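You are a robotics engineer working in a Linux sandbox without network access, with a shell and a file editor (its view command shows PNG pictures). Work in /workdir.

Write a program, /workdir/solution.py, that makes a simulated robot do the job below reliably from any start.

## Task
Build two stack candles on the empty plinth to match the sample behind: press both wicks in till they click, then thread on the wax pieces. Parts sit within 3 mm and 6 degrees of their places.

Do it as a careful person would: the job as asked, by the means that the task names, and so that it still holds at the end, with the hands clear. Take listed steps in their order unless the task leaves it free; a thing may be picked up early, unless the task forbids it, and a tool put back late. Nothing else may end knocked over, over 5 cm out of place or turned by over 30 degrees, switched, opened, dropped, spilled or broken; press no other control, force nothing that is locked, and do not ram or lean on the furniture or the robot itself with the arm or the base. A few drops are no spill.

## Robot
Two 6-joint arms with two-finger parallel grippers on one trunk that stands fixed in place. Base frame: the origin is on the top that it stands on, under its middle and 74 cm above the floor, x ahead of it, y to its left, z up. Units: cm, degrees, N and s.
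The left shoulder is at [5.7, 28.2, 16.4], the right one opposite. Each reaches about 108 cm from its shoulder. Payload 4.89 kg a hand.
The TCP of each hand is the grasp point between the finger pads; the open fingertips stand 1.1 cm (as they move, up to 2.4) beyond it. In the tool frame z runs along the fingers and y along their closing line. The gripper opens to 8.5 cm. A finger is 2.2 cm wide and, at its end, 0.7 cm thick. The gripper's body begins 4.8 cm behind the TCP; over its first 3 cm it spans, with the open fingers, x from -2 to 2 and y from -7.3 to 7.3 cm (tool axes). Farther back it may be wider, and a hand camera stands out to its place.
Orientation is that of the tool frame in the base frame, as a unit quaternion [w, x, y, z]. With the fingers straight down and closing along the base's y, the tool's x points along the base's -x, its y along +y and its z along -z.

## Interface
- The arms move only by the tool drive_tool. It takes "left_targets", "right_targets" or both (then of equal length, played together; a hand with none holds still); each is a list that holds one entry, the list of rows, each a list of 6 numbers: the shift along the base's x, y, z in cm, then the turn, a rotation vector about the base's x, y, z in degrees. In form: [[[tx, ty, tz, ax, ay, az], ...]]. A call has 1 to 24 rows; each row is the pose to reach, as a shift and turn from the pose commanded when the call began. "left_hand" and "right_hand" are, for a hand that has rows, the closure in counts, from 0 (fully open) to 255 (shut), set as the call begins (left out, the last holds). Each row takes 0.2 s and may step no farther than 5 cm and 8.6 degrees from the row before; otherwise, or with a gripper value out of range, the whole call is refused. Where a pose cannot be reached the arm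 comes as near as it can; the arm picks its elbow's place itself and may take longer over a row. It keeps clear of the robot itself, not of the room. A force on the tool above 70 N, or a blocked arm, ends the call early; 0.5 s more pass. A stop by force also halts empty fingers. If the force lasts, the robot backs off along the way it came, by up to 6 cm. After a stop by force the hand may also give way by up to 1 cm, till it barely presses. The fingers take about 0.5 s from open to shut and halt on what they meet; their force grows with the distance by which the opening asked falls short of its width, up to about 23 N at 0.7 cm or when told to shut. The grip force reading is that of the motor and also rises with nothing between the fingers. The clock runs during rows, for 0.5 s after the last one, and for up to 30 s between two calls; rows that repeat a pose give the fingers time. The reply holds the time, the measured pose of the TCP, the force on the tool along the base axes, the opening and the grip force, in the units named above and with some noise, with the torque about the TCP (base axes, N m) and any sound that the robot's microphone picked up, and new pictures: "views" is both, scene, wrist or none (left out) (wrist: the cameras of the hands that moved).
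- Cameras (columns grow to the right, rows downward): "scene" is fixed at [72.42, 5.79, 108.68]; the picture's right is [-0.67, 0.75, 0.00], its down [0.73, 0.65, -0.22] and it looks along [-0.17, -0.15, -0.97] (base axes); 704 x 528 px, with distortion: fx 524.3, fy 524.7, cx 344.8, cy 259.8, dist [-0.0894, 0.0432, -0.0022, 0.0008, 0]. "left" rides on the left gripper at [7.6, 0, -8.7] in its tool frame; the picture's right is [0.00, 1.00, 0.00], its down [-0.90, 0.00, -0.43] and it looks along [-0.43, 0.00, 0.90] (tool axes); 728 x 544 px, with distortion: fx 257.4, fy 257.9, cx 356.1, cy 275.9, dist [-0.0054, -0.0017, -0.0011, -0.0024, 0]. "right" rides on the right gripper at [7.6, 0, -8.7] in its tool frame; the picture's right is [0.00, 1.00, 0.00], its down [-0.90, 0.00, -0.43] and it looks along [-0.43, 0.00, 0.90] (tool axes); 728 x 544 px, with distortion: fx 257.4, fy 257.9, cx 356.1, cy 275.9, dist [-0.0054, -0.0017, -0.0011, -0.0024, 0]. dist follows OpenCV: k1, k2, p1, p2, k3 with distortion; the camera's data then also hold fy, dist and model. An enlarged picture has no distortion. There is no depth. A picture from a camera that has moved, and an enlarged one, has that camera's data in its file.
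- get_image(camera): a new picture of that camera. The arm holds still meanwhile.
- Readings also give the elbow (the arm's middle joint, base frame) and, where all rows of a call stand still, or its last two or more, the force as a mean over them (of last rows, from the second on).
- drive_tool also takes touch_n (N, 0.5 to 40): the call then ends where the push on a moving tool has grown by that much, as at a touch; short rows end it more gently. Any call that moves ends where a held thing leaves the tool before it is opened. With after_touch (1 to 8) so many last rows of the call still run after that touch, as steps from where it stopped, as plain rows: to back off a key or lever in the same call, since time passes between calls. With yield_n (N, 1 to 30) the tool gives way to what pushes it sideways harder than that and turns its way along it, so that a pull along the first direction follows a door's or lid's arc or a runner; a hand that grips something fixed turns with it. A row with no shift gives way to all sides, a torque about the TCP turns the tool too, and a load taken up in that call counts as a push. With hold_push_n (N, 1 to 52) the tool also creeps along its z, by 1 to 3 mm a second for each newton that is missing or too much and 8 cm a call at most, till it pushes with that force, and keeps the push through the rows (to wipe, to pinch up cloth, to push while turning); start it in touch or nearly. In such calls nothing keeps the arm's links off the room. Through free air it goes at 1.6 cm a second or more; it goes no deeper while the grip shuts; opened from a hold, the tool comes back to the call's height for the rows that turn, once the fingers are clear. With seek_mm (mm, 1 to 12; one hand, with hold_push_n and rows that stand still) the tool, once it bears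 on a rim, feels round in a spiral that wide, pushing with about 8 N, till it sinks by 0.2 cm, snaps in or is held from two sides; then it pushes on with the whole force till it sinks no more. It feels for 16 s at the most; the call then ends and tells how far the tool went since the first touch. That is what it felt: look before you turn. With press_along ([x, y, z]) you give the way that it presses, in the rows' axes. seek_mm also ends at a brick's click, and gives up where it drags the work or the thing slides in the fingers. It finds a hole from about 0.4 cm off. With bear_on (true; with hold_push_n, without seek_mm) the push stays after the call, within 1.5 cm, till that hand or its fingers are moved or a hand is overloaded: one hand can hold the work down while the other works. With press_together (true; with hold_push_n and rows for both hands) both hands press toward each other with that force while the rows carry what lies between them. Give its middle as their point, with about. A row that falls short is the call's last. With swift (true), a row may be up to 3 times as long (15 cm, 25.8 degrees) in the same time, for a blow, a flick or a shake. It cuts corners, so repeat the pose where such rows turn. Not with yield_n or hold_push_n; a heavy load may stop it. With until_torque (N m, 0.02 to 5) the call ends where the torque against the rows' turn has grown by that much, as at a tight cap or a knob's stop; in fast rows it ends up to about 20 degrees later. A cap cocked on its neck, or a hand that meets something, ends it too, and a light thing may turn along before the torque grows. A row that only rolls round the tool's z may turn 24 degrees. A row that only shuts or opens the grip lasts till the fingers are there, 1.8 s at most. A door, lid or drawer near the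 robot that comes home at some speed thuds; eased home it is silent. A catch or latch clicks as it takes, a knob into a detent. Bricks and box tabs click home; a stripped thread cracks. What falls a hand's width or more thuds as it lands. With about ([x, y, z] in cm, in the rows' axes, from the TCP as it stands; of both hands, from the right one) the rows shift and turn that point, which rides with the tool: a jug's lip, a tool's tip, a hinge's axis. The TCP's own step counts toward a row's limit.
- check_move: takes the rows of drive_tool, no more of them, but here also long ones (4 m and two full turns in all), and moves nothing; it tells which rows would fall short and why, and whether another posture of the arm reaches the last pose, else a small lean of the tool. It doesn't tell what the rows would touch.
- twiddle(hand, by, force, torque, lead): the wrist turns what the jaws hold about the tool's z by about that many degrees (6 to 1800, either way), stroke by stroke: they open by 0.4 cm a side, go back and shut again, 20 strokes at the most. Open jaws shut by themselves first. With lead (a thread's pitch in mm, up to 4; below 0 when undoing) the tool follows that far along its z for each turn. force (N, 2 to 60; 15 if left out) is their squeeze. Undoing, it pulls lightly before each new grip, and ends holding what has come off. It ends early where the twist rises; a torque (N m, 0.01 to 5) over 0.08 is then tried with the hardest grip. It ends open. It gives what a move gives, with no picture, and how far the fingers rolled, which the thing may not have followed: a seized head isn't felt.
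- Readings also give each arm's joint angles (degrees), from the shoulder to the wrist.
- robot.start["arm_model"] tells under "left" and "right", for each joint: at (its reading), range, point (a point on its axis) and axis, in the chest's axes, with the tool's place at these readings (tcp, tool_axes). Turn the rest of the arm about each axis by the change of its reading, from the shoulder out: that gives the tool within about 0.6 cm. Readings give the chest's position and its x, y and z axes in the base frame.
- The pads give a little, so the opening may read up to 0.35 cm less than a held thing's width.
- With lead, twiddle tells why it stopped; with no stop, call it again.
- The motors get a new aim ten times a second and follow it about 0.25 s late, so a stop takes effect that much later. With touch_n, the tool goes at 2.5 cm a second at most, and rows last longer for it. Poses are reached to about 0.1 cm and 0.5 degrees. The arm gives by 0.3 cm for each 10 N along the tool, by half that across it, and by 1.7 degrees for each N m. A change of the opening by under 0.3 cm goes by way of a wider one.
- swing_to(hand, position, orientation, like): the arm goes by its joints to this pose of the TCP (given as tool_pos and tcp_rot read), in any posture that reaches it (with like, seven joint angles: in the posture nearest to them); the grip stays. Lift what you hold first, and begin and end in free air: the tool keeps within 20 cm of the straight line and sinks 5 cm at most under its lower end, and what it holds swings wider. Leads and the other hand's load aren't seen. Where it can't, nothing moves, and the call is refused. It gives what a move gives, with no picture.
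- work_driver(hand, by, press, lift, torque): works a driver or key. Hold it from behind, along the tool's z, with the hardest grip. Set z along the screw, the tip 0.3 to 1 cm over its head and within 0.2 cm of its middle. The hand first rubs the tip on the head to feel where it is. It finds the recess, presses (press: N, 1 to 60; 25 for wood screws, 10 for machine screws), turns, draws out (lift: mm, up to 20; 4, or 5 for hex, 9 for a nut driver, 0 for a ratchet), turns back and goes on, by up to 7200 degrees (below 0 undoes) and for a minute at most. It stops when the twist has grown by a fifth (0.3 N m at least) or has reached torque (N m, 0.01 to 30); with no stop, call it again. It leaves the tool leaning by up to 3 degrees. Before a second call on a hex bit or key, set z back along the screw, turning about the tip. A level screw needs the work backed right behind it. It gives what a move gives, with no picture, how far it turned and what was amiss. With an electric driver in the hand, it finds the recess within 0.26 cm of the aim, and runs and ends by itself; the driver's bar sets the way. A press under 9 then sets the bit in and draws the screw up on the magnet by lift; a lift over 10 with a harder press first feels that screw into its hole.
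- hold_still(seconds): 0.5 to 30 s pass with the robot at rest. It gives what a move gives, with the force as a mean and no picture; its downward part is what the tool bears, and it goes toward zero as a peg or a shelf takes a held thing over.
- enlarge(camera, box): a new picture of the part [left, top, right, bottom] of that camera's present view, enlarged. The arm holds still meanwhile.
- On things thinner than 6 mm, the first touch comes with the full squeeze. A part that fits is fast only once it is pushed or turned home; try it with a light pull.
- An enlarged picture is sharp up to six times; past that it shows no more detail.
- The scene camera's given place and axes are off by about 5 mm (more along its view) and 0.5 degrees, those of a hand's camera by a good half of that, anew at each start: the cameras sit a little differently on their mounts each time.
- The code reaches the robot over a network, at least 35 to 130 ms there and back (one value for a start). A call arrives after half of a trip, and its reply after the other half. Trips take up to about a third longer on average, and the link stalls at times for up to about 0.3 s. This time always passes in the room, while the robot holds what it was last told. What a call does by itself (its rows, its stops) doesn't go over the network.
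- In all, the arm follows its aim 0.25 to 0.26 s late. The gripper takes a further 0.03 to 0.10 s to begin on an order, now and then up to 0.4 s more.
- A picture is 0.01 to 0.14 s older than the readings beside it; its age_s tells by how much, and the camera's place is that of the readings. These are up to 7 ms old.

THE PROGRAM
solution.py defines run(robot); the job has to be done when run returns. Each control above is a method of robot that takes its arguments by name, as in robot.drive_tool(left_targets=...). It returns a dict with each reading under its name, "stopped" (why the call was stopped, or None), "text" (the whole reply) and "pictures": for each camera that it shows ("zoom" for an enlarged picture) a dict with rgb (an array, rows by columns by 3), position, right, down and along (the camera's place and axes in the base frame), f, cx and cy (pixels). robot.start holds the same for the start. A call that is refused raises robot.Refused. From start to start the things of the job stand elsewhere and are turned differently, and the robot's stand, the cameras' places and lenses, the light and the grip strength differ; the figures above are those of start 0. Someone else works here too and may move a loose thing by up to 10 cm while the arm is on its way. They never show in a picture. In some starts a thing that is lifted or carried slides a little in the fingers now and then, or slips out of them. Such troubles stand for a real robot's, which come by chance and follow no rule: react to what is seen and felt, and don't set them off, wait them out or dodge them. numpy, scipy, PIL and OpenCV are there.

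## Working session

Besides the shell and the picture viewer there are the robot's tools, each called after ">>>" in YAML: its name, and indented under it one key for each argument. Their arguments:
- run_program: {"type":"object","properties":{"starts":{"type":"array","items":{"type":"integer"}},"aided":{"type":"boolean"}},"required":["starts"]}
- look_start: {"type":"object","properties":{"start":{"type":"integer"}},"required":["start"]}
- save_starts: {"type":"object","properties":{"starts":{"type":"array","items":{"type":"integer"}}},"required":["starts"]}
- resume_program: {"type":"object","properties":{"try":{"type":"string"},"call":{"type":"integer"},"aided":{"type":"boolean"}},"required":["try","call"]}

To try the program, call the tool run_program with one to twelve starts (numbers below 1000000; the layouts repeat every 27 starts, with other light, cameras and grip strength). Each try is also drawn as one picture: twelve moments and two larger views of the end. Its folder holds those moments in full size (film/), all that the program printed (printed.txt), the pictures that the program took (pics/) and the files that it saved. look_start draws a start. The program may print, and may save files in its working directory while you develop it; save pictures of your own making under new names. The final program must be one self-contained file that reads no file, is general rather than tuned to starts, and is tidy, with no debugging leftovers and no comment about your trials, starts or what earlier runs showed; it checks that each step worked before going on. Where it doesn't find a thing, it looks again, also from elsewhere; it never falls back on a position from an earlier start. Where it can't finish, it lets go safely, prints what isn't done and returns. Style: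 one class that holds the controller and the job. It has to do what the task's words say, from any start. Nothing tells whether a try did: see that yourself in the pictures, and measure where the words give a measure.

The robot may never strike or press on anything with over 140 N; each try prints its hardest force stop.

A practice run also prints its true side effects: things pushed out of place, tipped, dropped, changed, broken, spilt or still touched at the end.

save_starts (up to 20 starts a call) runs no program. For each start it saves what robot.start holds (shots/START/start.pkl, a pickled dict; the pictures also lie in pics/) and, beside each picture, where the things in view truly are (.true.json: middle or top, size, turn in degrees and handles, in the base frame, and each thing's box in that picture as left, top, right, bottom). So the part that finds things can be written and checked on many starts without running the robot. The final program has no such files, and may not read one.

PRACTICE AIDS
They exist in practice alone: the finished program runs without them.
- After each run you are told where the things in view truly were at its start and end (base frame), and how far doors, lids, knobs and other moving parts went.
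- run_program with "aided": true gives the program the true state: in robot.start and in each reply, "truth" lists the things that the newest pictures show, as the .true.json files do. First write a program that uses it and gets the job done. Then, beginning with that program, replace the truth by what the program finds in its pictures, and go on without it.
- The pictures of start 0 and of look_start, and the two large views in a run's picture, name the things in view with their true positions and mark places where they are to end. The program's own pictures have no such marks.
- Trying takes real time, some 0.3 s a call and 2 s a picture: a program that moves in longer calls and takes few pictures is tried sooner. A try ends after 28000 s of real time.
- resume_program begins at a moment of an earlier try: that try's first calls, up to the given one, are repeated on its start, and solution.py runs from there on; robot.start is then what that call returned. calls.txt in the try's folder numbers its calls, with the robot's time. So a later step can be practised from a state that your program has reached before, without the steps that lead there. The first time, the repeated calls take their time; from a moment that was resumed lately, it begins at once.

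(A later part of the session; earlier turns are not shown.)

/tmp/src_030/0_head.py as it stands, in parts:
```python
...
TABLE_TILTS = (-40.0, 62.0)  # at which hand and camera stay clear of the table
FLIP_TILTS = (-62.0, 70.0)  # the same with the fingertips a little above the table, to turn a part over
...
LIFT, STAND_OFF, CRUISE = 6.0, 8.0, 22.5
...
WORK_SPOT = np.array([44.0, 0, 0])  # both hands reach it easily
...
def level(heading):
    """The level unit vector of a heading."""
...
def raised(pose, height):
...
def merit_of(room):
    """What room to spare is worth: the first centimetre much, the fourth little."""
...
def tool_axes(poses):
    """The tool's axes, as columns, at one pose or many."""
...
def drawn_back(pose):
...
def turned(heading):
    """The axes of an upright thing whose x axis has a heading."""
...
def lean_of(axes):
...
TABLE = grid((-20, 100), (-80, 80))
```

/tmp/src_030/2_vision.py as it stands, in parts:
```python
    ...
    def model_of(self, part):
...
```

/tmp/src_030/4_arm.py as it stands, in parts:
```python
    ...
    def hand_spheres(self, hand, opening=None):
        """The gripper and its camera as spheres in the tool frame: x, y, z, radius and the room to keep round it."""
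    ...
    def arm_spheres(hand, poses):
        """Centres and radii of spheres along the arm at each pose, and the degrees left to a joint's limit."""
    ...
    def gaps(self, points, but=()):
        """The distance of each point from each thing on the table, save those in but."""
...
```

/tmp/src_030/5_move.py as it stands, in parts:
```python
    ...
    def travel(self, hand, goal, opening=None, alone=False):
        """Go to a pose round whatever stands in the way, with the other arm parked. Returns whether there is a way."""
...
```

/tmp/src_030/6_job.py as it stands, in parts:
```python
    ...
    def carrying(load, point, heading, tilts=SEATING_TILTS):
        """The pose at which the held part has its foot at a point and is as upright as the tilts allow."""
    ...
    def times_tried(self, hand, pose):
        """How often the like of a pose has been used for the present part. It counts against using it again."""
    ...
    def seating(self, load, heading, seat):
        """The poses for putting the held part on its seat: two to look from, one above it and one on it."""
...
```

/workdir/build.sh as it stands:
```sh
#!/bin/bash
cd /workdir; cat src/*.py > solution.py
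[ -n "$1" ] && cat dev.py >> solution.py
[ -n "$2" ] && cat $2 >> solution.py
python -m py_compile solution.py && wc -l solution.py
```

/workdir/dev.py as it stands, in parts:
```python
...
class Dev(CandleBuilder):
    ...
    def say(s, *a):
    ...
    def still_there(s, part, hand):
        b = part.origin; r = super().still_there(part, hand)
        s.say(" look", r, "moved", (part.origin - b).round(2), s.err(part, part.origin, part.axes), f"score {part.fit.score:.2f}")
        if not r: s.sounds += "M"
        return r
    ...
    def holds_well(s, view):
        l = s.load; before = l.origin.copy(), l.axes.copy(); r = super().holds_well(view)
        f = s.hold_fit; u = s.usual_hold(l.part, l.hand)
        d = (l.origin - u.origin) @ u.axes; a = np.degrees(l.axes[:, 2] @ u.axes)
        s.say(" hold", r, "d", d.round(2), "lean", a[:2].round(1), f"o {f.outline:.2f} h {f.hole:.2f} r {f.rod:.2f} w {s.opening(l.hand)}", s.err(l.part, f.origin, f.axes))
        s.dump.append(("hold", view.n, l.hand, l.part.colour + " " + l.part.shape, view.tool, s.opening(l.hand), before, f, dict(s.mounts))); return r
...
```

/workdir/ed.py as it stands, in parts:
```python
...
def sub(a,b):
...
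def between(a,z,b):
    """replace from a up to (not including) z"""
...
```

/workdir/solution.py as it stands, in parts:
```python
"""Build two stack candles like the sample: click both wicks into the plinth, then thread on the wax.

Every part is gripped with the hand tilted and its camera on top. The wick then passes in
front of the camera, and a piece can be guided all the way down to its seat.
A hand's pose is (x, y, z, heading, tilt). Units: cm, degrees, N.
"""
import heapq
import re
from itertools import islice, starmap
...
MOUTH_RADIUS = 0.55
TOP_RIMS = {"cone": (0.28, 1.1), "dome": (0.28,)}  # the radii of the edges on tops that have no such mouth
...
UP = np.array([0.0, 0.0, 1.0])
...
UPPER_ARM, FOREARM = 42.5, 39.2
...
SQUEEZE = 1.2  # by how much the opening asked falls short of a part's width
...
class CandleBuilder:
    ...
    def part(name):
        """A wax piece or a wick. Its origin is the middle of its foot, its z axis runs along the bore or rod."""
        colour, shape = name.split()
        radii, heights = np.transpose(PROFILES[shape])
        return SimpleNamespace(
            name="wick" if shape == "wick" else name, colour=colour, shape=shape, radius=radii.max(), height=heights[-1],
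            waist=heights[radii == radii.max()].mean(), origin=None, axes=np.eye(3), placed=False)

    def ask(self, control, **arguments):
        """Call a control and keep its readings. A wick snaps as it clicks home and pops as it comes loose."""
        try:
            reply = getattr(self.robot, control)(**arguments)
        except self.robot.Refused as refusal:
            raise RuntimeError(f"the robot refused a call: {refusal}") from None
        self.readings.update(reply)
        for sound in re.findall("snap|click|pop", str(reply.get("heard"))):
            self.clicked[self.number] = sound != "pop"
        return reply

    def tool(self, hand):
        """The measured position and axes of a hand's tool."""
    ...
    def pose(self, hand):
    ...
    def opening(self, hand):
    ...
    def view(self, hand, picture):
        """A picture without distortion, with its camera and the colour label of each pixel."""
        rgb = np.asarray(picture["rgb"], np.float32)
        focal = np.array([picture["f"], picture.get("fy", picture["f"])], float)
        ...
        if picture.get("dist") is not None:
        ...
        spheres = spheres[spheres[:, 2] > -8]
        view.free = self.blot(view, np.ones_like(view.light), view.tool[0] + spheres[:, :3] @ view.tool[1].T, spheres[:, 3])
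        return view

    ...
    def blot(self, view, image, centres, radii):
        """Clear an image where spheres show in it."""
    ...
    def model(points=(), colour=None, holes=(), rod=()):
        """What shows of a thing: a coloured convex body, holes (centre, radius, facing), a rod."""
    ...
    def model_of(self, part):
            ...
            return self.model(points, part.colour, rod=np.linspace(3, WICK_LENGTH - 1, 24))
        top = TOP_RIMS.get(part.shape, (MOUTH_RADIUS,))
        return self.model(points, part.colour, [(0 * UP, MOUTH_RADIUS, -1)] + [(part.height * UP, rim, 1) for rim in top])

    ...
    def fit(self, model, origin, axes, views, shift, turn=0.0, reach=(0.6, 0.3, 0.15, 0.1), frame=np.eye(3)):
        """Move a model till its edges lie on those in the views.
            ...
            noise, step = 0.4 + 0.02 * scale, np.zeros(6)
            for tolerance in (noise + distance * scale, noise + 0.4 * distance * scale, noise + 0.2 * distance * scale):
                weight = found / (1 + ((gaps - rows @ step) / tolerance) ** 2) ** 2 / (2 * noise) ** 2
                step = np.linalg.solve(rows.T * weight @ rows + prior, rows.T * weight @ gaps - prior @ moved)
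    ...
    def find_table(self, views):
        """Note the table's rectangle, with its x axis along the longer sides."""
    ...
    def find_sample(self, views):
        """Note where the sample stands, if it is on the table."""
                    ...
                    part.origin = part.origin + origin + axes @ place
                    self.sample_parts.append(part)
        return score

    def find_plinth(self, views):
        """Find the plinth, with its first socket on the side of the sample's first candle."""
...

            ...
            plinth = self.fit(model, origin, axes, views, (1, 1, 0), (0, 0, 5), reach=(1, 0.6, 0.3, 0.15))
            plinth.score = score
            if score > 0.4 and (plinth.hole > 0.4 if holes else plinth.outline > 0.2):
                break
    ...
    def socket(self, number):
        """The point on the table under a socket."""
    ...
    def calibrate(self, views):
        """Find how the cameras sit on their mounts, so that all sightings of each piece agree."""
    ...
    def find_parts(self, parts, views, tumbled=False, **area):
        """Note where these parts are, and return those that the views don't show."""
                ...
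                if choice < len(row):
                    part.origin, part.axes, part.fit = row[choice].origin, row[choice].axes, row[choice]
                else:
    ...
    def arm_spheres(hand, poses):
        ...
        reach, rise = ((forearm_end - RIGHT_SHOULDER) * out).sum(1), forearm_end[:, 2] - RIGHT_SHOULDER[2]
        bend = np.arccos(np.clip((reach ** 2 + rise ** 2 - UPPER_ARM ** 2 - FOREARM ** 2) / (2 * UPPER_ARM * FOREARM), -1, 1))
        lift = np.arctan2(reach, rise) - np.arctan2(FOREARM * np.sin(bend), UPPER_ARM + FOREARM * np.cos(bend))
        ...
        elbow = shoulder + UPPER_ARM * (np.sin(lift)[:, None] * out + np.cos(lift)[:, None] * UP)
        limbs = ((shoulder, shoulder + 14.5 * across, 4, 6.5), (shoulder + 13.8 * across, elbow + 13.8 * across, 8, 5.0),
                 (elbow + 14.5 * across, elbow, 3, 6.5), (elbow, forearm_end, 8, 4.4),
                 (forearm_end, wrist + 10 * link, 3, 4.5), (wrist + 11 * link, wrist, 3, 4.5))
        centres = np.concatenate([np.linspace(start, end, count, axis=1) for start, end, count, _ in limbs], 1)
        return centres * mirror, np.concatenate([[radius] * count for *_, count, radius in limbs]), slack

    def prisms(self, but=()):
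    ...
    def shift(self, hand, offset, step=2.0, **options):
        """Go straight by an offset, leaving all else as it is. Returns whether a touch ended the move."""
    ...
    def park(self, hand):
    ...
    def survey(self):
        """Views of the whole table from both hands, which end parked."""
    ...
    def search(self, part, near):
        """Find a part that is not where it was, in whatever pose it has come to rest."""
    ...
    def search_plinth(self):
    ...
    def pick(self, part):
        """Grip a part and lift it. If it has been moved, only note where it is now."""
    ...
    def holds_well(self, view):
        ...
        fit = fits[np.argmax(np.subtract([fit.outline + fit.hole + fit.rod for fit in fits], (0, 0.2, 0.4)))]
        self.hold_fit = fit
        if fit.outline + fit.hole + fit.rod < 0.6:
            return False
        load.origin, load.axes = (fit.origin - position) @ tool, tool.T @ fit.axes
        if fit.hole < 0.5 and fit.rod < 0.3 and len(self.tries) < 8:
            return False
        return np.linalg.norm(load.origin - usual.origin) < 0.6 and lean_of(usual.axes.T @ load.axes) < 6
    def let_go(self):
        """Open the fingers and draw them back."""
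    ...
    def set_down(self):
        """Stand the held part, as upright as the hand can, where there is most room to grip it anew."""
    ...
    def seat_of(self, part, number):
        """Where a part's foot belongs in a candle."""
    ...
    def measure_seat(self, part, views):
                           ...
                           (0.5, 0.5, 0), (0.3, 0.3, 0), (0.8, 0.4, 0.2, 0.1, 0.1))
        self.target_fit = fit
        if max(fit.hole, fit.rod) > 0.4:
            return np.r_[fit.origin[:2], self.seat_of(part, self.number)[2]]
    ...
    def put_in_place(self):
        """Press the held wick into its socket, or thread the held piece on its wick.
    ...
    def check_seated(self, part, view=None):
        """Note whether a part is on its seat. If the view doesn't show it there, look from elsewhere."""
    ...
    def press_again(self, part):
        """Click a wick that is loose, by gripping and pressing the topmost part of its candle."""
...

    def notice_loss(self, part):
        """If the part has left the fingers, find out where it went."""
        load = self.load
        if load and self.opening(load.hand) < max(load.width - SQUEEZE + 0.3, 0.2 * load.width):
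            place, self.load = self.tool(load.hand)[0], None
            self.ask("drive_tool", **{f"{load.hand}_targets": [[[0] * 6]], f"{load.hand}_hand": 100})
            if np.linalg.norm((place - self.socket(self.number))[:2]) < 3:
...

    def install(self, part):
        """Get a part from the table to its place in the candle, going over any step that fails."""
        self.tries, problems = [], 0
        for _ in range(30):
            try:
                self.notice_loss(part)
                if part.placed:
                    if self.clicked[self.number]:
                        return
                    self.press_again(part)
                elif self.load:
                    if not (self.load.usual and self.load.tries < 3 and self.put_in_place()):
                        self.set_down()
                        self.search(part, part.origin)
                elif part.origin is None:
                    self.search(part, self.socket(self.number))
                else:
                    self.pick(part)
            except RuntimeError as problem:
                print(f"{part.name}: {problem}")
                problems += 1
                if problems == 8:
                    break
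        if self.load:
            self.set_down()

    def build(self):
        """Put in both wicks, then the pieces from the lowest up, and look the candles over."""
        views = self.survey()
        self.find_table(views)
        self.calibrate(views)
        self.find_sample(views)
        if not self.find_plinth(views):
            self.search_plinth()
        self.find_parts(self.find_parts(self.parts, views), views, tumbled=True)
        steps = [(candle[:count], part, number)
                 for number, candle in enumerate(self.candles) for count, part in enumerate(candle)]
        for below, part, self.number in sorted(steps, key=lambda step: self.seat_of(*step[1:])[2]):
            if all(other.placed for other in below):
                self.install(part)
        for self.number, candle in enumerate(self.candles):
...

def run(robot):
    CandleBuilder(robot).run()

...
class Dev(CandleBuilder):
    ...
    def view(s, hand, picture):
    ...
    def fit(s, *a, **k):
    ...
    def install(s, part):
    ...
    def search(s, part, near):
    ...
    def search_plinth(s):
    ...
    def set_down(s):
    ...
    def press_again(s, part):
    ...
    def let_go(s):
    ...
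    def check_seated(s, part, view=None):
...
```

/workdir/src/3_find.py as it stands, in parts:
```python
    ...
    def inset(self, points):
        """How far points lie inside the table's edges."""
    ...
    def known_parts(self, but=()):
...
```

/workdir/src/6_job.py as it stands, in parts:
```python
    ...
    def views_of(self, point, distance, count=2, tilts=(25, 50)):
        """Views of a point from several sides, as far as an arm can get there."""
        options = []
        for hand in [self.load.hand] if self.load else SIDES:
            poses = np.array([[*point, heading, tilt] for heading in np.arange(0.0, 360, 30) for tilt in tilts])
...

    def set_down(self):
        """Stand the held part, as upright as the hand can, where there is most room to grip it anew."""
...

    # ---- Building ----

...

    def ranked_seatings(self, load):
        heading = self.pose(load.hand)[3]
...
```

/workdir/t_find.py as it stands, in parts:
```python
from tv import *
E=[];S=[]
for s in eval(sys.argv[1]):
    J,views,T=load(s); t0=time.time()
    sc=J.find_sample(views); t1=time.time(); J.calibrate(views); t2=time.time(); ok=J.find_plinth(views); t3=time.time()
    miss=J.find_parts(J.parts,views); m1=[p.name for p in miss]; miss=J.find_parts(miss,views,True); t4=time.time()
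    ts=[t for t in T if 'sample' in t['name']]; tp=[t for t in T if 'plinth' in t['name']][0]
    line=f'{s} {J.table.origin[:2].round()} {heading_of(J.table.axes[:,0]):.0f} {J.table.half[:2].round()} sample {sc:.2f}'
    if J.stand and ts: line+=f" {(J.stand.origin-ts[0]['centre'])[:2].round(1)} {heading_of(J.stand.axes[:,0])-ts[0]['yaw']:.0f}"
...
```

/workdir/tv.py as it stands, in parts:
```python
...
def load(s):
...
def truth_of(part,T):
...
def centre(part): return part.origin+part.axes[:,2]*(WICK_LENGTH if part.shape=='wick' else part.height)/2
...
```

```bash
cd /workdir; rm -rf /tmp/src_030; cp -r src /tmp/src_030; grep -B7 -A3 "pop" runs/030_*/log.txt | cut -d/ -f2- | sed 's/^030_start//; s/.log.txt//' | cut -c1-160; echo; grep -A12 "== orange drum" runs/030_start18/log.txt | cut -c1-160; echo;  grep -A8 "== pink spindle" runs/030_start10/log.txt | cut -c1-160
```

```text
10-[65|89]  grasp [ 40.5 -27.2  -0. ] left True [195.  50.] room 3.3
10-[68|92]  look False moved [-2.6 -8.7  0. ] err [ 0.29  0.3  -0.  ] tilt 0.0/0 score 0.73
10-[68|92]  grasp [ 37.9 -35.9  -0. ] left True [210.  50.] room 1.6
10-[71|94]  look True moved [-0.06 -0.06 -0.  ] err [ 0.23  0.24 -0.  ] tilt 0.0/0 score 0.80
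10-[79|107]  hold True d [-0.13 -0.24 -0.01] lean [-0.2  0.4] o 0.49 h 0.71 r 0.00 w 3.73 err [ 0.24  0.16 -0.09] tilt 0.5/0
10-[79|107]  target [26.52 -5.39 19.3 ] off [0.09 0.07] lean 0.0 h 0.00 r 0.92 heading 180 [([26.3, -5.6, 10.3], 0)]
10-[82|112]  align 2 [ 0.   -0.02] [27.33 -5.64 23.21] lean 0.0
10:[83|117]    heard pop
10-[85|123]    heard snap
10-[85|123]    touch 2.5 True [27.35, -5.61, 5.55] [1.1, 0.0, 0.7] 3.73
10-[85|123]  let go at [ 0.11  0.08 -0.  ]
--
10-[211|328]  seated True 0 err [0.1  0.15 0.  ] tilt 0.0/0
10-[211|328] == blue disc 1
10-[211|328]  grasp [41.4 33.7  0. ] left True [180.  50.] room 4.0
10-[216|336]  look True moved [ 0.18 -0.02 -0.  ] err [0.24 0.15 0.  ] tilt 0.0/0 score 0.84
10-[224|348]  hold True d [ 0.02 -0.19  0.02] lean [0.2 0.6] o 0.69 h 0.77 r 0.00 w 5.29 err [0.25 0.25 0.02] tilt 0.6/0
10-[224|348]  target [26.52 -5.35 19.3 ] off [0.09 0.12] lean 0.0 h 0.00 r 0.92 heading 195 [([26.3, -5.6, 10.3], 0)]
10-[228|354]  align 3 [-0.   -0.01] [27.28 -5.32 23.03] lean 0.3
10:[229|357]    heard pop
10-[231|363]    heard snap
10-[231|363]    touch 2.5 True [27.31, -5.32, 10.5] [0.3, 0.5, 1.0] 5.25
10-[231|363]  let go at [ 0.11  0.12 -0.02]
--
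18-[229|369]  seated True 0 err [-0.2  -0.03  0.  ] tilt 0.0/0
18-[229|369] == green cone 1
18-[229|369]  grasp [ 39.4 -30.2  -0. ] left True [225.  50.] room 3.4
18-[233|376]  look True moved [-0.03  0.21  0.  ] err [-0.09  0.13 -0.  ] tilt 0.0/0 score 0.89
18-[242|391]  hold True d [ 0.12 -0.06 -0.1 ] lean [-0.3 -2.2] o 0.09 h 0.81 r 0.00 w 4.19 err [ 0.04  0.16 -0.02] tilt 2.5/3
18-[242|391]  target [34.57  3.14 19.3 ] off [0.07 0.18] lean 0.0 h 0.00 r 0.92 heading 225 [([34.6, 3.0, 10.3], 0)]
18-[246|397]  align 3 [-0.02  0.01] [35.35  3.72 23.29] lean 0.2
18:[247|400]    heard pop
18-[249|406]    heard snap
18-[249|406]    touch 2.5 True [35.42, 3.71, 12.49] [-0.2, -1.1, -0.1] 4.19
18-[249|406]  let go at [0.12 0.17 0.12]

[121|194] == orange drum 1
[121|194]  grasp [53.5 45.7 -0. ] left True [195.  50.] room 3.3
[128|206]  look True moved [0.11 0.11 0.  ] err [-0.1   0.19  0.  ] tilt 0.0/0 score 0.78
[137|220]  hold True d [-0.11 -0.18 -0.15] lean [ 0.1 -0.7] o 0.38 h 0.71 r 0.00 w 3.6 err [-0.03  0.17  0.01] tilt 0.7/0
[137|220]  target [34.57  3.15 19.3 ] off [0.07 0.19] lean 0.0 h 0.00 r 0.92 heading 210 [([34.6, 3.0, 10.3], 0)]
[140|225]  align 2 [-0.    0.02] [35.4   3.4  23.16] lean 0.2
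[141|231]  let go at [0.08 0.18 4.95]
[144|233]  seated True 0 err [-0.1   0.07  0.  ] tilt 0.0/0
[144|233] == pink ball 0
[144|233]  grasp [55.5 35.4  0. ] left True [180.  50.] room 4.1
[149|241]  look True moved [0.06 0.06 0.  ] err [-0.02  0.16  0.  ] tilt 0.0/0 score 0.90
[158|255]  hold True d [ 0.05 -0.21 -0.03] lean [-0.1 -0.1] o 0.87 h 0.85 r 0.00 w 4.13 err [-0.05  0.16  0.03] tilt 0.3/0
[158|255]  target [35.87 -6.77 19.3 ] off [0.03 0.17] lean 0.0 h 0.00 r 0.92 heading 180 [([35.9, -7.0, 10.3], 0)]

[149|224] == pink spindle 1
[149|224]  grasp [ 32.4 -37.1  -0. ] right True [105.  50.] room 2.0
[154|238]  look True moved [-0.06 -0.11  0.  ] err [ 0.04  0.06 -0.  ] tilt 0.0/0 score 0.78
[158|245]  search [ 32.6 -36.4   8.4]
[167|255]  found [ 32.9 -37.3  -0. ] err [ 0.02 -0.   -0.  ] tilt 0.0/0 score 0.79
[167|255]  grasp [ 32.9 -37.3  -0. ] left True [195.  50.] room 0.5
[175|274]  look True moved [ 0.23  0.23 -0.  ] err [ 0.25  0.23 -0.  ] tilt 0.0/0 score 0.76
[183|286]  hold True d [ 0.05 -0.23 -0.11] lean [0.1 2.2] o 0.81 h 0.72 r 0.00 w 5.04 err [ 0.2   0.2  -0.32] tilt 2.1/3
[183|286]  target [26.54 -5.36 19.3 ] off [0.1  0.11] lean 0.0 h 0.00 r 0.92 heading 195 [([26.3, -5.6, 10.3], 0)]
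```

View /workdir/runs/030_start22/film.png

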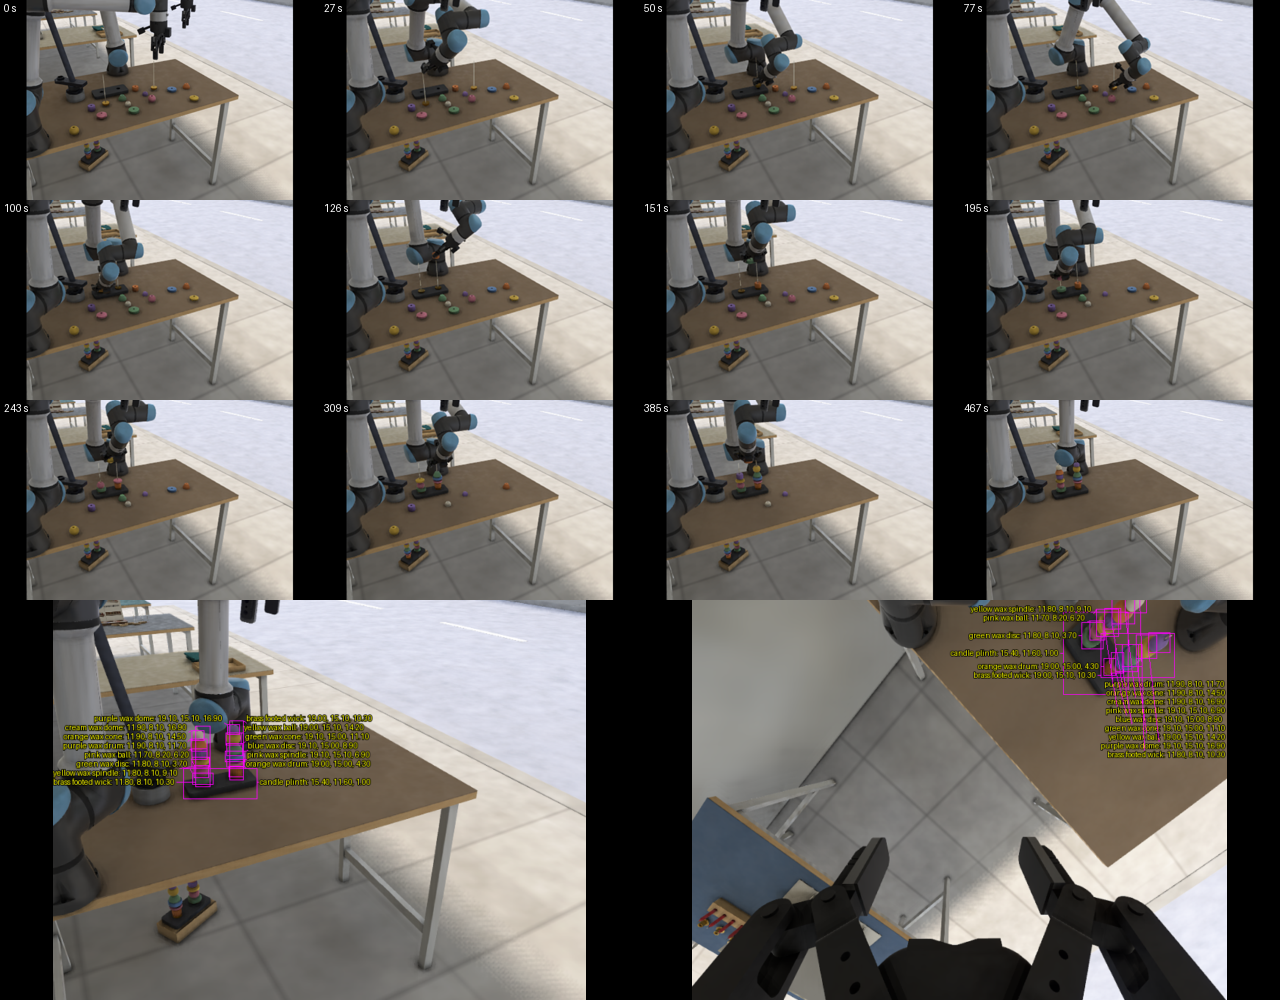

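```bash
cd /workdir && python - <<'E'
from ed import *
between('"""Build two stack candles','import heapq','''"""Build two stack candles like the sample: click both wicks into the plinth, then thread on the wax.

Things are found by fitting their outlines to the hand cameras' pictures. Every part is gripped
with the hand tilted and its camera on top, so that the wick passes in front of the camera and a
piece can be guided down it till near its seat. Whether a wick is fast is told by its sounds.
A hand's pose is (x, y, z, heading, tilt). Units: cm, degrees, N.
"""
''')
sub("        self.hold_fit = fit\n","")
sub("        self.target_fit = fit\n","")
sub("            plinth.score = score\n","")
sub("                    self.sample_parts.append(part)\n        return score\n","                    self.sample_parts.append(part)\n")
sub("part.origin, part.axes, part.fit = row[choice].origin, row[choice].axes, row[choice]","part.origin, part.axes = row[choice].origin, row[choice].axes")
sub('''            name="wick" if shape == "wick" else name, colour=colour, shape=shape, radius=radii.max(), height=heights[-1],
            waist=heights[radii == radii.max()].mean(), origin=None, axes=np.eye(3), placed=False)''',
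'''            name="wick" if shape == "wick" else name, colour=colour, shape=shape,
            radius=radii.max(), height=heights[-1], waist=heights[radii == radii.max()].mean(),
            origin=None, axes=np.eye(3), placed=False)''')
sub('''            self.clicked[self.number] = sound != "pop"
''','''            self.clicked[self.number] = sound != "pop"
            if sound == "pop":
                print("A wick came loose and has to be pressed home again.")
''')
sub('''        if fit.hole < 0.5 and fit.rod < 0.3 and len(self.tries) < 8:
            return False''','''        # A piece that doesn't show its bore is likely askew, so it is threaded only as a last resort.
        if fit.hole < 0.5 and fit.rod < 0.3 and len(self.tries) < 8:
            return False''')
sub('''        if load and self.opening(load.hand) < max(load.width - SQUEEZE + 0.3, 0.2 * load.width):
''','''        if load and self.opening(load.hand) < max(load.width - SQUEEZE + 0.3, 0.2 * load.width):
            print(f"The {part.name} slipped out of the fingers.")
''')
between('    def install(self, part):','def run(robot):\n    CandleBuilder','''    def install(self, part):
        """Get a part from the table to its place in the candle, going over any step that fails."""
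        self.tries, problems = [], 0
        for _ in range(30):
            try:
                self.notice_loss(part)
                if part.placed:
                    self.secure(part)
                    return
                if self.load:
                    if not (self.load.usual and self.load.tries < 3 and self.put_in_place()):
                        self.set_down()
                        self.search(part, part.origin)
                elif part.origin is None:
                    self.search(part, self.socket(self.number))
                else:
                    self.pick(part)
            except RuntimeError as problem:
                print(f"Trouble with the {part.name}: {problem}")
                problems += 1
                if problems == 8:
                    break
        self.empty_hand()

    def empty_hand(self):
        """Put down whatever is still held: on a free spot, or else gently on what lies below."""
        if self.load:
            try:
                self.set_down()
            except RuntimeError:
                if self.load:
                    self.shift(self.load.hand, -self.pose(self.load.hand)[2] * UP, 1, touch_n=2)
                    self.let_go()

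    def find_all(self):
        views = self.survey()
        self.find_table(views)
        self.calibrate(views)
        self.find_sample(views)
        if not self.find_plinth(views):
            self.search_plinth()
        self.find_parts(self.find_parts(self.parts, views), views, tumbled=True)

    def build(self):
        """Put in both wicks, then the pieces from the lowest up, and look the candles over."""
        self.find_all()
        steps = sorted((self.seat_of(part, number)[2], number, count)
                       for number, candle in enumerate(self.candles) for count, part in enumerate(candle))
        for _, number, count in steps:
            self.number = number
            if all(part.placed for part in self.candles[number][:count]):
                self.install(self.candles[number][count])
        for number, (*_, top) in enumerate(self.candles):
            self.number = number
            if top.placed:
                self.secure(top)
                self.check_seated(top)

    def run(self):
        """Do the job, end with the hands empty and clear whatever happens, and tell what is done."""
        for step in (self.build, self.empty_hand, lambda: self.park("left"), lambda: self.park("right")):
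            try:
                step()
            except (RuntimeError, ValueError, cv2.error) as problem:
                print(f"Stopped: {problem}")
        for number, candle in enumerate(self.candles):
            undone = [f"{part.name} not in place" for part in candle if not part.placed]
            undone += ["wick not heard to click"] * (not self.clicked[number])
            print(f"Candle {number + 1}: {', '.join(undone) or 'done'}")


''')
sub('''    def notice_loss(self, part):''','''    def secure(self, part):
        """See that the wick under a placed part is fast. If it stays silent, the loose one may be the other."""
        for _ in range(4):
            if not self.clicked[self.number]:
                self.press_again(part)
        if not self.clicked[self.number]:
            self.clicked = [False, False]

    def notice_loss(self, part):''')
# long lines
sub('''        view.free = self.blot(view, np.ones_like(view.light), view.tool[0] + spheres[:, :3] @ view.tool[1].T, spheres[:, 3])''',
'''        centres = view.tool[0] + spheres[:, :3] @ view.tool[1].T
        view.free = self.blot(view, np.ones_like(view.light), centres, spheres[:, 3])''')
sub('''        top = TOP_RIMS.get(part.shape, (MOUTH_RADIUS,))
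        return self.model(points, part.colour, [(0 * UP, MOUTH_RADIUS, -1)] + [(part.height * UP, rim, 1) for rim in top])''',
'''        rims = [(part.height * UP, rim, 1) for rim in TOP_RIMS.get(part.shape, (MOUTH_RADIUS,))]
        return self.model(points, part.colour, [(0 * UP, MOUTH_RADIUS, -1), *rims])''')
sub('''            for tolerance in (noise + distance * scale, noise + 0.4 * distance * scale, noise + 0.2 * distance * scale):
''','''            for tolerance in noise + np.outer((1, 0.4, 0.2), distance * scale):
''')
sub('''        bend = np.arccos(np.clip((reach ** 2 + rise ** 2 - UPPER_ARM ** 2 - FOREARM ** 2) / (2 * UPPER_ARM * FOREARM), -1, 1))''',
'''        cosine = (reach ** 2 + rise ** 2 - UPPER_ARM ** 2 - FOREARM ** 2) / (2 * UPPER_ARM * FOREARM)
        bend = np.arccos(cosine.clip(-1, 1))''')
sub('''        limbs = ((shoulder, shoulder + 14.5 * across, 4, 6.5), (shoulder + 13.8 * across, elbow + 13.8 * across, 8, 5.0),
                 (elbow + 14.5 * across, elbow, 3, 6.5), (elbow, forearm_end, 8, 4.4),
                 (forearm_end, wrist + 10 * link, 3, 4.5), (wrist + 11 * link, wrist, 3, 4.5))''',
'''        limbs = ((shoulder, shoulder + 14.5 * across, 4, 6.5),
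                 (shoulder + 13.8 * across, elbow + 13.8 * across, 8, 5.0),
                 (elbow + 14.5 * across, elbow, 3, 6.5),
                 (elbow, forearm_end, 8, 4.4),
                 (forearm_end, wrist + 10 * link, 3, 4.5),
                 (wrist + 11 * link, wrist, 3, 4.5))''')
E
./build.sh; awk 'length>120{print FILENAME":"FNR": "$0}' src/*.py; python -m pyflakes solution.py 2>&1 | head
```

```text
1297 solution.py
src/6_job.py:89:         return SimpleNamespace(hand=hand, usual=usual, width=width, opening=width + 1.6, pose=pose, near=near, high=high)
src/6_job.py:211:         lowest = -(spheres[:, :3] @ up - spheres[:, 3]).min()  # the TCP's height when the hand is just clear of the table
src/6_job.py:218:             rooms = np.array([self.room(hand, path, load.opening, load=load).clip(None, 3).min(1).mean() for path in paths])
src/6_job.py:246:         aside = [self.plinth] + [part for part in self.candles[self.number] if part.placed or part.name == load.part.name]
src/6_job.py:251:                            self.room(load.hand, self.steps([*path[2:], drawn_back(path[3])]), load.opening, aside).min())
python3.13: No module named pyflakes
```

```bash
cd /workdir && python - <<'E'
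from ed import *
sub('''        return SimpleNamespace(hand=hand, usual=usual, width=width, opening=width + 1.6, pose=pose, near=near, high=high)''',
'''        return SimpleNamespace(hand=hand, usual=usual, width=width, opening=width + 1.6,
                               pose=pose, near=near, high=high)''')
between('    def set_down(self):','    # ---- Building ----','''    def free_spots(self):
        """Spots on the table that are easy to reach and far from its edges and from all things, the best first."""
        spots = TABLE[::10, ::10].reshape(-1, 3)
        space = np.minimum(self.gaps(spots + UP).min(1), self.inset(spots) - 4)
        return spots[np.argsort(np.linalg.norm(spots - WORK_SPOT, axis=1) / 6 - space.clip(None, 12))[:15]]

    def set_down(self):
        """Stand the held part, as upright as the hand can, where there is most room to grip it anew."""
        load, hand = self.load, self.load.hand
        pose = self.carrying(load, 0 * UP, 0.0, TABLE_TILTS)
        if lean_of(tool_axes(pose) @ load.axes) > 35:
            pose = self.carrying(load, 0 * UP, 0.0, FLIP_TILTS)
        spheres, up = self.hand_spheres(hand), tool_axes(pose)[2]
        lowest = -(spheres[:, :3] @ up - spheres[:, 3]).min()  # the TCP's height with the hand just clear of the table
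        pose[2] = max(pose[2] - (self.model_of(load.part).points @ (up @ load.axes)).min(), lowest)
        for spot in self.free_spots():
            poses = [np.r_[spot + turned(heading) @ pose[:3], heading, pose[4]] for heading in np.arange(0.0, 360, 30)]
            paths = [self.steps([raised(low, LIFT), low, drawn_back(low)]) for low in poses]
            rooms = [self.room(hand, path, load.opening, load=load).min(1).clip(None, 3) for path in paths]
            for choice in np.argsort([-room.mean() for room in rooms])[:3]:
                if rooms[choice].min() > 0 and self.travel(hand, paths[choice][0]):
                    self.shift(hand, (max(pose[2] - 2, lowest) - pose[2] - LIFT) * UP, 0.35, touch_n=2)
                    self.let_go()
                    return
        raise RuntimeError(f"there is no free spot for the {load.part.name}")

''')
between('        options = []\n        aside = [self.plinth]','    def ranked_seatings','''        options, hand, seat = [], load.hand, self.seat_of(load.part, self.number)
        aside = [part for part in self.candles[self.number] if part.placed or part.name == load.part.name]
        aside.append(self.plinth)
        for heading in np.arange(0.0, 360, 15):
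            *looks, above, seated = path = self.seating(load, heading, seat)
            if self.arm_spheres(hand, np.array(path))[2].min() > 0:
                room = min(self.room(hand, self.steps([*looks, above]), load.width, aside, load).min(),
                           self.room(hand, self.steps([above, seated, drawn_back(seated)]), load.opening, aside).min())
                if room > 0:
                    options.append((merit_of(room) - self.times_tried(hand, seated), heading))
        return options

''')
s=open('dev.py').read()
s=s.replace(', f"score {part.fit.score:.2f}"','').replace('f = s.hold_fit;','f = max(s.fits[-3:], key=lambda f: f.outline + f.hole + f.rod - 0.2 * [g is f for g in s.fits[-3:]].index(True));')
open('dev.py','w').write(s)
open('t_find.py','w').write('''from tv import *
for s in eval(sys.argv[1]):
    J,views,T=load(s); J.calibrate(views); J.find_sample(views); ok=J.find_plinth(views)
    miss=J.find_parts(J.parts,views); m1=[p.name for p in miss]; miss=J.find_parts(miss,views,True)
    tp=[t for t in T if 'plinth' in t['name']][0]
    err=[centre(p)-truth_of(p,T)['centre'] for p in J.known_parts(J.sample_parts)]
    print(s,bool(J.stand),ok and (J.plinth.origin-tp['centre'])[:2].round(2),m1,[p.name for p in miss],np.abs(err).max().round(2),end=' | ')
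''')
E
awk 'length>120{print FILENAME":"FNR": "$0}' src/*.py; python t_find.py "range(27,54)" & (rm -f /tmp/world*.pkl; python t_plan.py "[30,34,35,41]" > /tmp/p1.txt 2>&1); wait; echo; cat /tmp/p1.txt
cat > exp.py <<'E'


class Exp(Dev):
    # the plinth is believed to be somewhere else before two of the parts
    def install(s, part):
        if (part.name, s.number) in (("wick", 1), ("pink spindle", 1), ("purple drum", 0)):
            d = level(s.chance.uniform(0, 360)) * (8 if part.name != "purple drum" else 1.5); s.say("   shifted belief", d.round(1))
            s.plinth.origin = s.plinth.origin + d
            for p in s.parts:
                if p.placed: p.origin = p.origin + d
        super().install(part)


def run(robot):
    Exp(robot).run()
E
./build.sh dev exp.py
```

```text
27 True [-0.27  0.06] [] [] 0.52 | 28 True [0.02 0.  ] [] [] 0.13 | 29 True [-0.01 -0.05] [] [] 0.19 | 30 True [0.4  0.07] [] [] 0.44 | 31 True [ 0.03 -0.28] [] [] 0.43 | 32 False [0.32 0.25] [] [] 0.36 | 33 True [0.01 0.04] [] [] 0.29 | 34 True [ 0.05 -0.09] ['wick'] [] 0.3 | 35 True [0.14 0.04] [] [] 0.16 | 36 True [0.2  0.17] [] [] 0.24 | 37 True [ 0.12 -0.13] [] [] 0.4 | 38 True [-0.05  0.12] [] [] 0.17 | 39 True [-0.01  0.04] [] [] 0.23 | 40 True [-0.24 -0.05] [] [] 0.41 | 41 True [-0.03  0.13] [] [] 0.26 | 42 True [-0.04  0.04] [] [] 0.12 | 43 True [-0.23 -0.17] [] [] 0.33 | 44 True [ 0.11 -0.03] [] [] 0.14 | 45 True [ 0.08 -0.13] [] [] 0.34 | 46 True [0.04 0.05] [] [] 0.28 | 47 True [ 0.07 -0.02] [] [] 0.32 | 48 True [0.15 0.19] [] [] 0.32 | 49 False [ 0.32 -0.17] [] [] 0.37 | 50 True [ 0.18 -0.05] [] [] 0.25 | 51 True [ 0.09 -0.07] [] [] 0.22 | 52 True [ 0.22 -0.08] [] [] 0.3 | 53 False [0.08 0.12] [] [] 0.14 | 
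3 ok rrrrrrrllrrrrr grasp [0.  0.3 0.9] seat [1.8 2.4 4. ] route -0.5 1050 rows 13s
7 ok rllrllllllllll grasp [1.2 1.9 2.4] seat [0.5 0.5 0.8] route 1.5 1148 rows 12s
8 ok lrrrlllllllllr grasp [0.  1.8 1.9] seat [3.1 3.5 3.6] route 0.9 1130 rows 15s
14 ok llrlllllllllll grasp [0.7 1.  1.2] seat [2.1 2.5 2.6] route 0.0 1091 rows 11s
1392 solution.py
```

>>> run_program:
  starts: [20,21]
  aided: true

```text
start 20: the program ran to its end; ended at 1266 s after 827 calls; force stops 5, the hardest at 92 N; side effects: none; picture: runs/031_start20/film.png
truly, at the start (base frame, cm): candle plinth middle [36.5, -1.2, 1.0], turned 78.0 degrees; green wax disc middle [26.8, -34.6, 0.8], turned -15.0 degrees; pink wax ball middle [34.0, 30.6, 1.7], turned 140.0 degrees; yellow wax spindle middle [43.1, 32.5, 1.2], turned -24.0 degrees; purple wax drum middle [58.0, -34.3, 1.4], turned 97.0 degrees; orange wax cone middle [59.0, 14.2, 1.4], turned 47.0 degrees; cream wax dome middle [42.9, -31.1, 1.0], turned -65.0 degrees; orange wax drum middle [34.5, 20.1, 1.4], turned 2.0 degrees; pink wax spindle middle [55.5, -4.0, 1.2], turned 163.0 degrees; blue wax disc middle [56.4, 4.3, 0.8], turned -157.0 degrees; green wax cone middle [48.3, -19.6, 1.4], turned -149.0 degrees; yellow wax ball middle [55.6, -20.9, 1.7], turned -67.0 degrees; purple wax dome middle [50.9, 11.7, 1.0], turned -175.0 degrees; brass footed wick middle [24.3, -21.4, 9.1], turned 84.0 degrees; brass footed wick middle [42.3, 19.4, 9.1], turned 121.0 degrees; finished sample middle [16.5, 7.6, 12.2], turned 74.0 degrees
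truly, at the end (base frame, cm): candle plinth middle [36.4, 4.4, 1.0], turned 75.0 degrees; green wax disc middle [43.6, 2.0, 2.5], turned 9.0 degrees; pink wax ball middle [44.0, -0.6, 3.4], turned 10.0 degrees; yellow wax spindle middle [30.3, -10.0, 1.2], turned 115.0 degrees; purple wax drum middle [58.0, -34.3, 1.4], turned 97.0 degrees; orange wax cone middle [59.0, 14.2, 1.4], turned 47.0 degrees; cream wax dome middle [42.9, -31.1, 1.0], turned -65.0 degrees; orange wax drum middle [34.9, 5.7, 3.9], turned -34.0 degrees; pink wax spindle middle [39.9, 5.6, 3.2], turned -95.0 degrees; blue wax disc middle [56.4, 4.3, 0.8], turned -157.0 degrees; green wax cone middle [48.3, -19.6, 1.4], turned -149.0 degrees; yellow wax ball middle [55.6, -20.9, 1.7], turned -67.0 degrees; purple wax dome middle [50.9, 11.7, 1.0], turned -175.0 degrees; brass footed wick middle [31.9, 1.0, 3.7], turned 150.0 degrees; brass footed wick middle [44.6, -3.7, 4.6], turned -131.0 degrees
A wick came loose and has to be pressed home again.
A wick came loose and has to be pressed home again.
Trouble with the pink spindle: the arm fell short of its aim
A wick came loose and has to be pressed home again.
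Trouble with the pink spindle: the arm fell short of its aim
Trouble with the pink spindle: stopped in row 12 (right hand): the force on the tool passed its limit at 84 N (the readings are from after the stop); the commanded pose is now the measured one
Trouble with the pink spindle: stopped in row 6 (right hand): the force on the tool passed its limit at 74 N (the readings are from after the stop); the commanded pose is now the measured one
Trouble with the pink spindle: the arm fell short of its aim
Trouble with the pink spindle: stopped in row 5 (left hand): the force on the tool passed its limit at 80 N (the readings are from after the stop); the commanded pose is now the measured one
A wick came loose and has to be pressed home again.
Trouble with the pink spindle: stopped in row 11 (left hand): the force on the tool passed its limit at 74 N (the readings are from after the stop); the commanded pose is now the measured one
A wick came loose and has to be pressed home again.
Trouble with the pink spindle: stopped in row 10 (right hand): the force on the tool passed its limit at 92 N (the readings are from after the stop); the commanded pose is now the measured one
A wick came loose and has to be pressed home again.
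Candle 1: yellow spindle not in place, purple drum not in place, orange cone not in place, cream dome not in place, wick not heard to click
Candle 2: pink spindle not in place, blue disc not in place, green cone not in place, yellow ball not in place, purple dome not in place, wick not heard to click
|s.|Ls.|.|ps.|.|LD.pSpSXXSsXMspSsXpSX|Dp.SD.SSD.SD.SD.SD.SD.SD.SD.SD.SD.SD.SD.SD.SD. 827 calls 1266 s 1296 real

start 21: the program ran to its end; ended at 1247 s after 886 calls; force stops 0; side effects: none; picture: runs/031_start21/film.png
truly, at the start (base frame, cm): candle plinth middle [39.4, 0.7, 1.0], turned 169.0 degrees; green wax disc middle [39.7, -18.0, 0.8], turned 78.0 degrees; pink wax ball middle [34.3, 22.8, 1.7], turned -3.0 degrees; yellow wax spindle middle [54.3, 14.3, 1.2], turned 179.0 degrees; purple wax drum middle [57.9, -37.2, 1.4], turned -13.0 degrees; orange wax cone middle [57.1, -5.8, 1.4], turned -49.0 degrees; cream wax dome middle [40.6, -27.8, 1.0], turned 111.0 degrees; orange wax drum middle [22.9, 16.3, 1.4], turned 5.0 degrees; pink wax spindle middle [49.2, -20.7, 1.2], turned -72.0 degrees; blue wax disc middle [58.0, 4.9, 0.8], turned 54.0 degrees; green wax cone middle [32.7, -13.0, 1.4], turned -94.0 degrees; yellow wax ball middle [57.2, -44.5, 1.7], turned -58.0 degrees; purple wax dome middle [46.7, -27.2, 1.0], turned 0.0 degrees; brass footed wick middle [26.5, -20.7, 9.1], turned -54.0 degrees; brass footed wick middle [34.2, 11.4, 9.1], turned 84.0 degrees
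truly, at the end (base frame, cm): candle plinth middle [39.4, 0.7, 1.0], turned 169.0 degrees; green wax disc middle [44.3, -0.2, 3.7], turned 70.0 degrees; pink wax ball middle [44.3, -0.2, 6.2], turned -6.0 degrees; yellow wax spindle middle [44.3, -0.2, 9.1], turned 174.0 degrees; purple wax drum middle [44.3, -0.2, 11.7], turned -11.0 degrees; orange wax cone middle [44.3, -0.3, 14.5], turned -127.0 degrees; cream wax dome middle [44.4, -0.2, 16.9], turned 105.0 degrees; orange wax drum middle [22.9, 16.3, 1.4], turned 5.0 degrees; pink wax spindle middle [49.2, -20.7, 1.2], turned -72.0 degrees; blue wax disc middle [58.0, 4.9, 0.8], turned 54.0 degrees; green wax cone middle [32.7, -13.0, 1.4], turned -94.0 degrees; yellow wax ball middle [57.2, -44.5, 1.7], turned -58.0 degrees; purple wax dome middle [46.7, -27.2, 1.0], turned 0.0 degrees; brass footed wick middle [44.3, -0.2, 10.3], turned -9.0 degrees; brass footed wick middle [49.7, 36.1, 1.1], turned 163.0 degrees
Trouble with the wick: stopped in row 10 (left hand): the held thing left the tool; the commanded pose is now the measured one
The wick slipped out of the fingers.
Trouble with the wick: stopped in row 4 (left hand): the held thing left the tool; the commanded pose is now the measured one
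The wick slipped out of the fingers.
A wick came loose and has to be pressed home again.
Trouble with the orange cone: the orange cone met something above its seat
Candle 1: done
Candle 2: wick not in place, orange drum not in place, pink spindle not in place, blue disc not in place, green cone not in place, yellow ball not in place, purple dome not in place, wick not heard to click
|LtXSSSSMXSSSMSSMSSMSSMSSMSSMSSMSSMSSMSMSMSMSSSM|Ls.|.|.|.|.|psL.|. 886 calls 1248 s 1197 real
```

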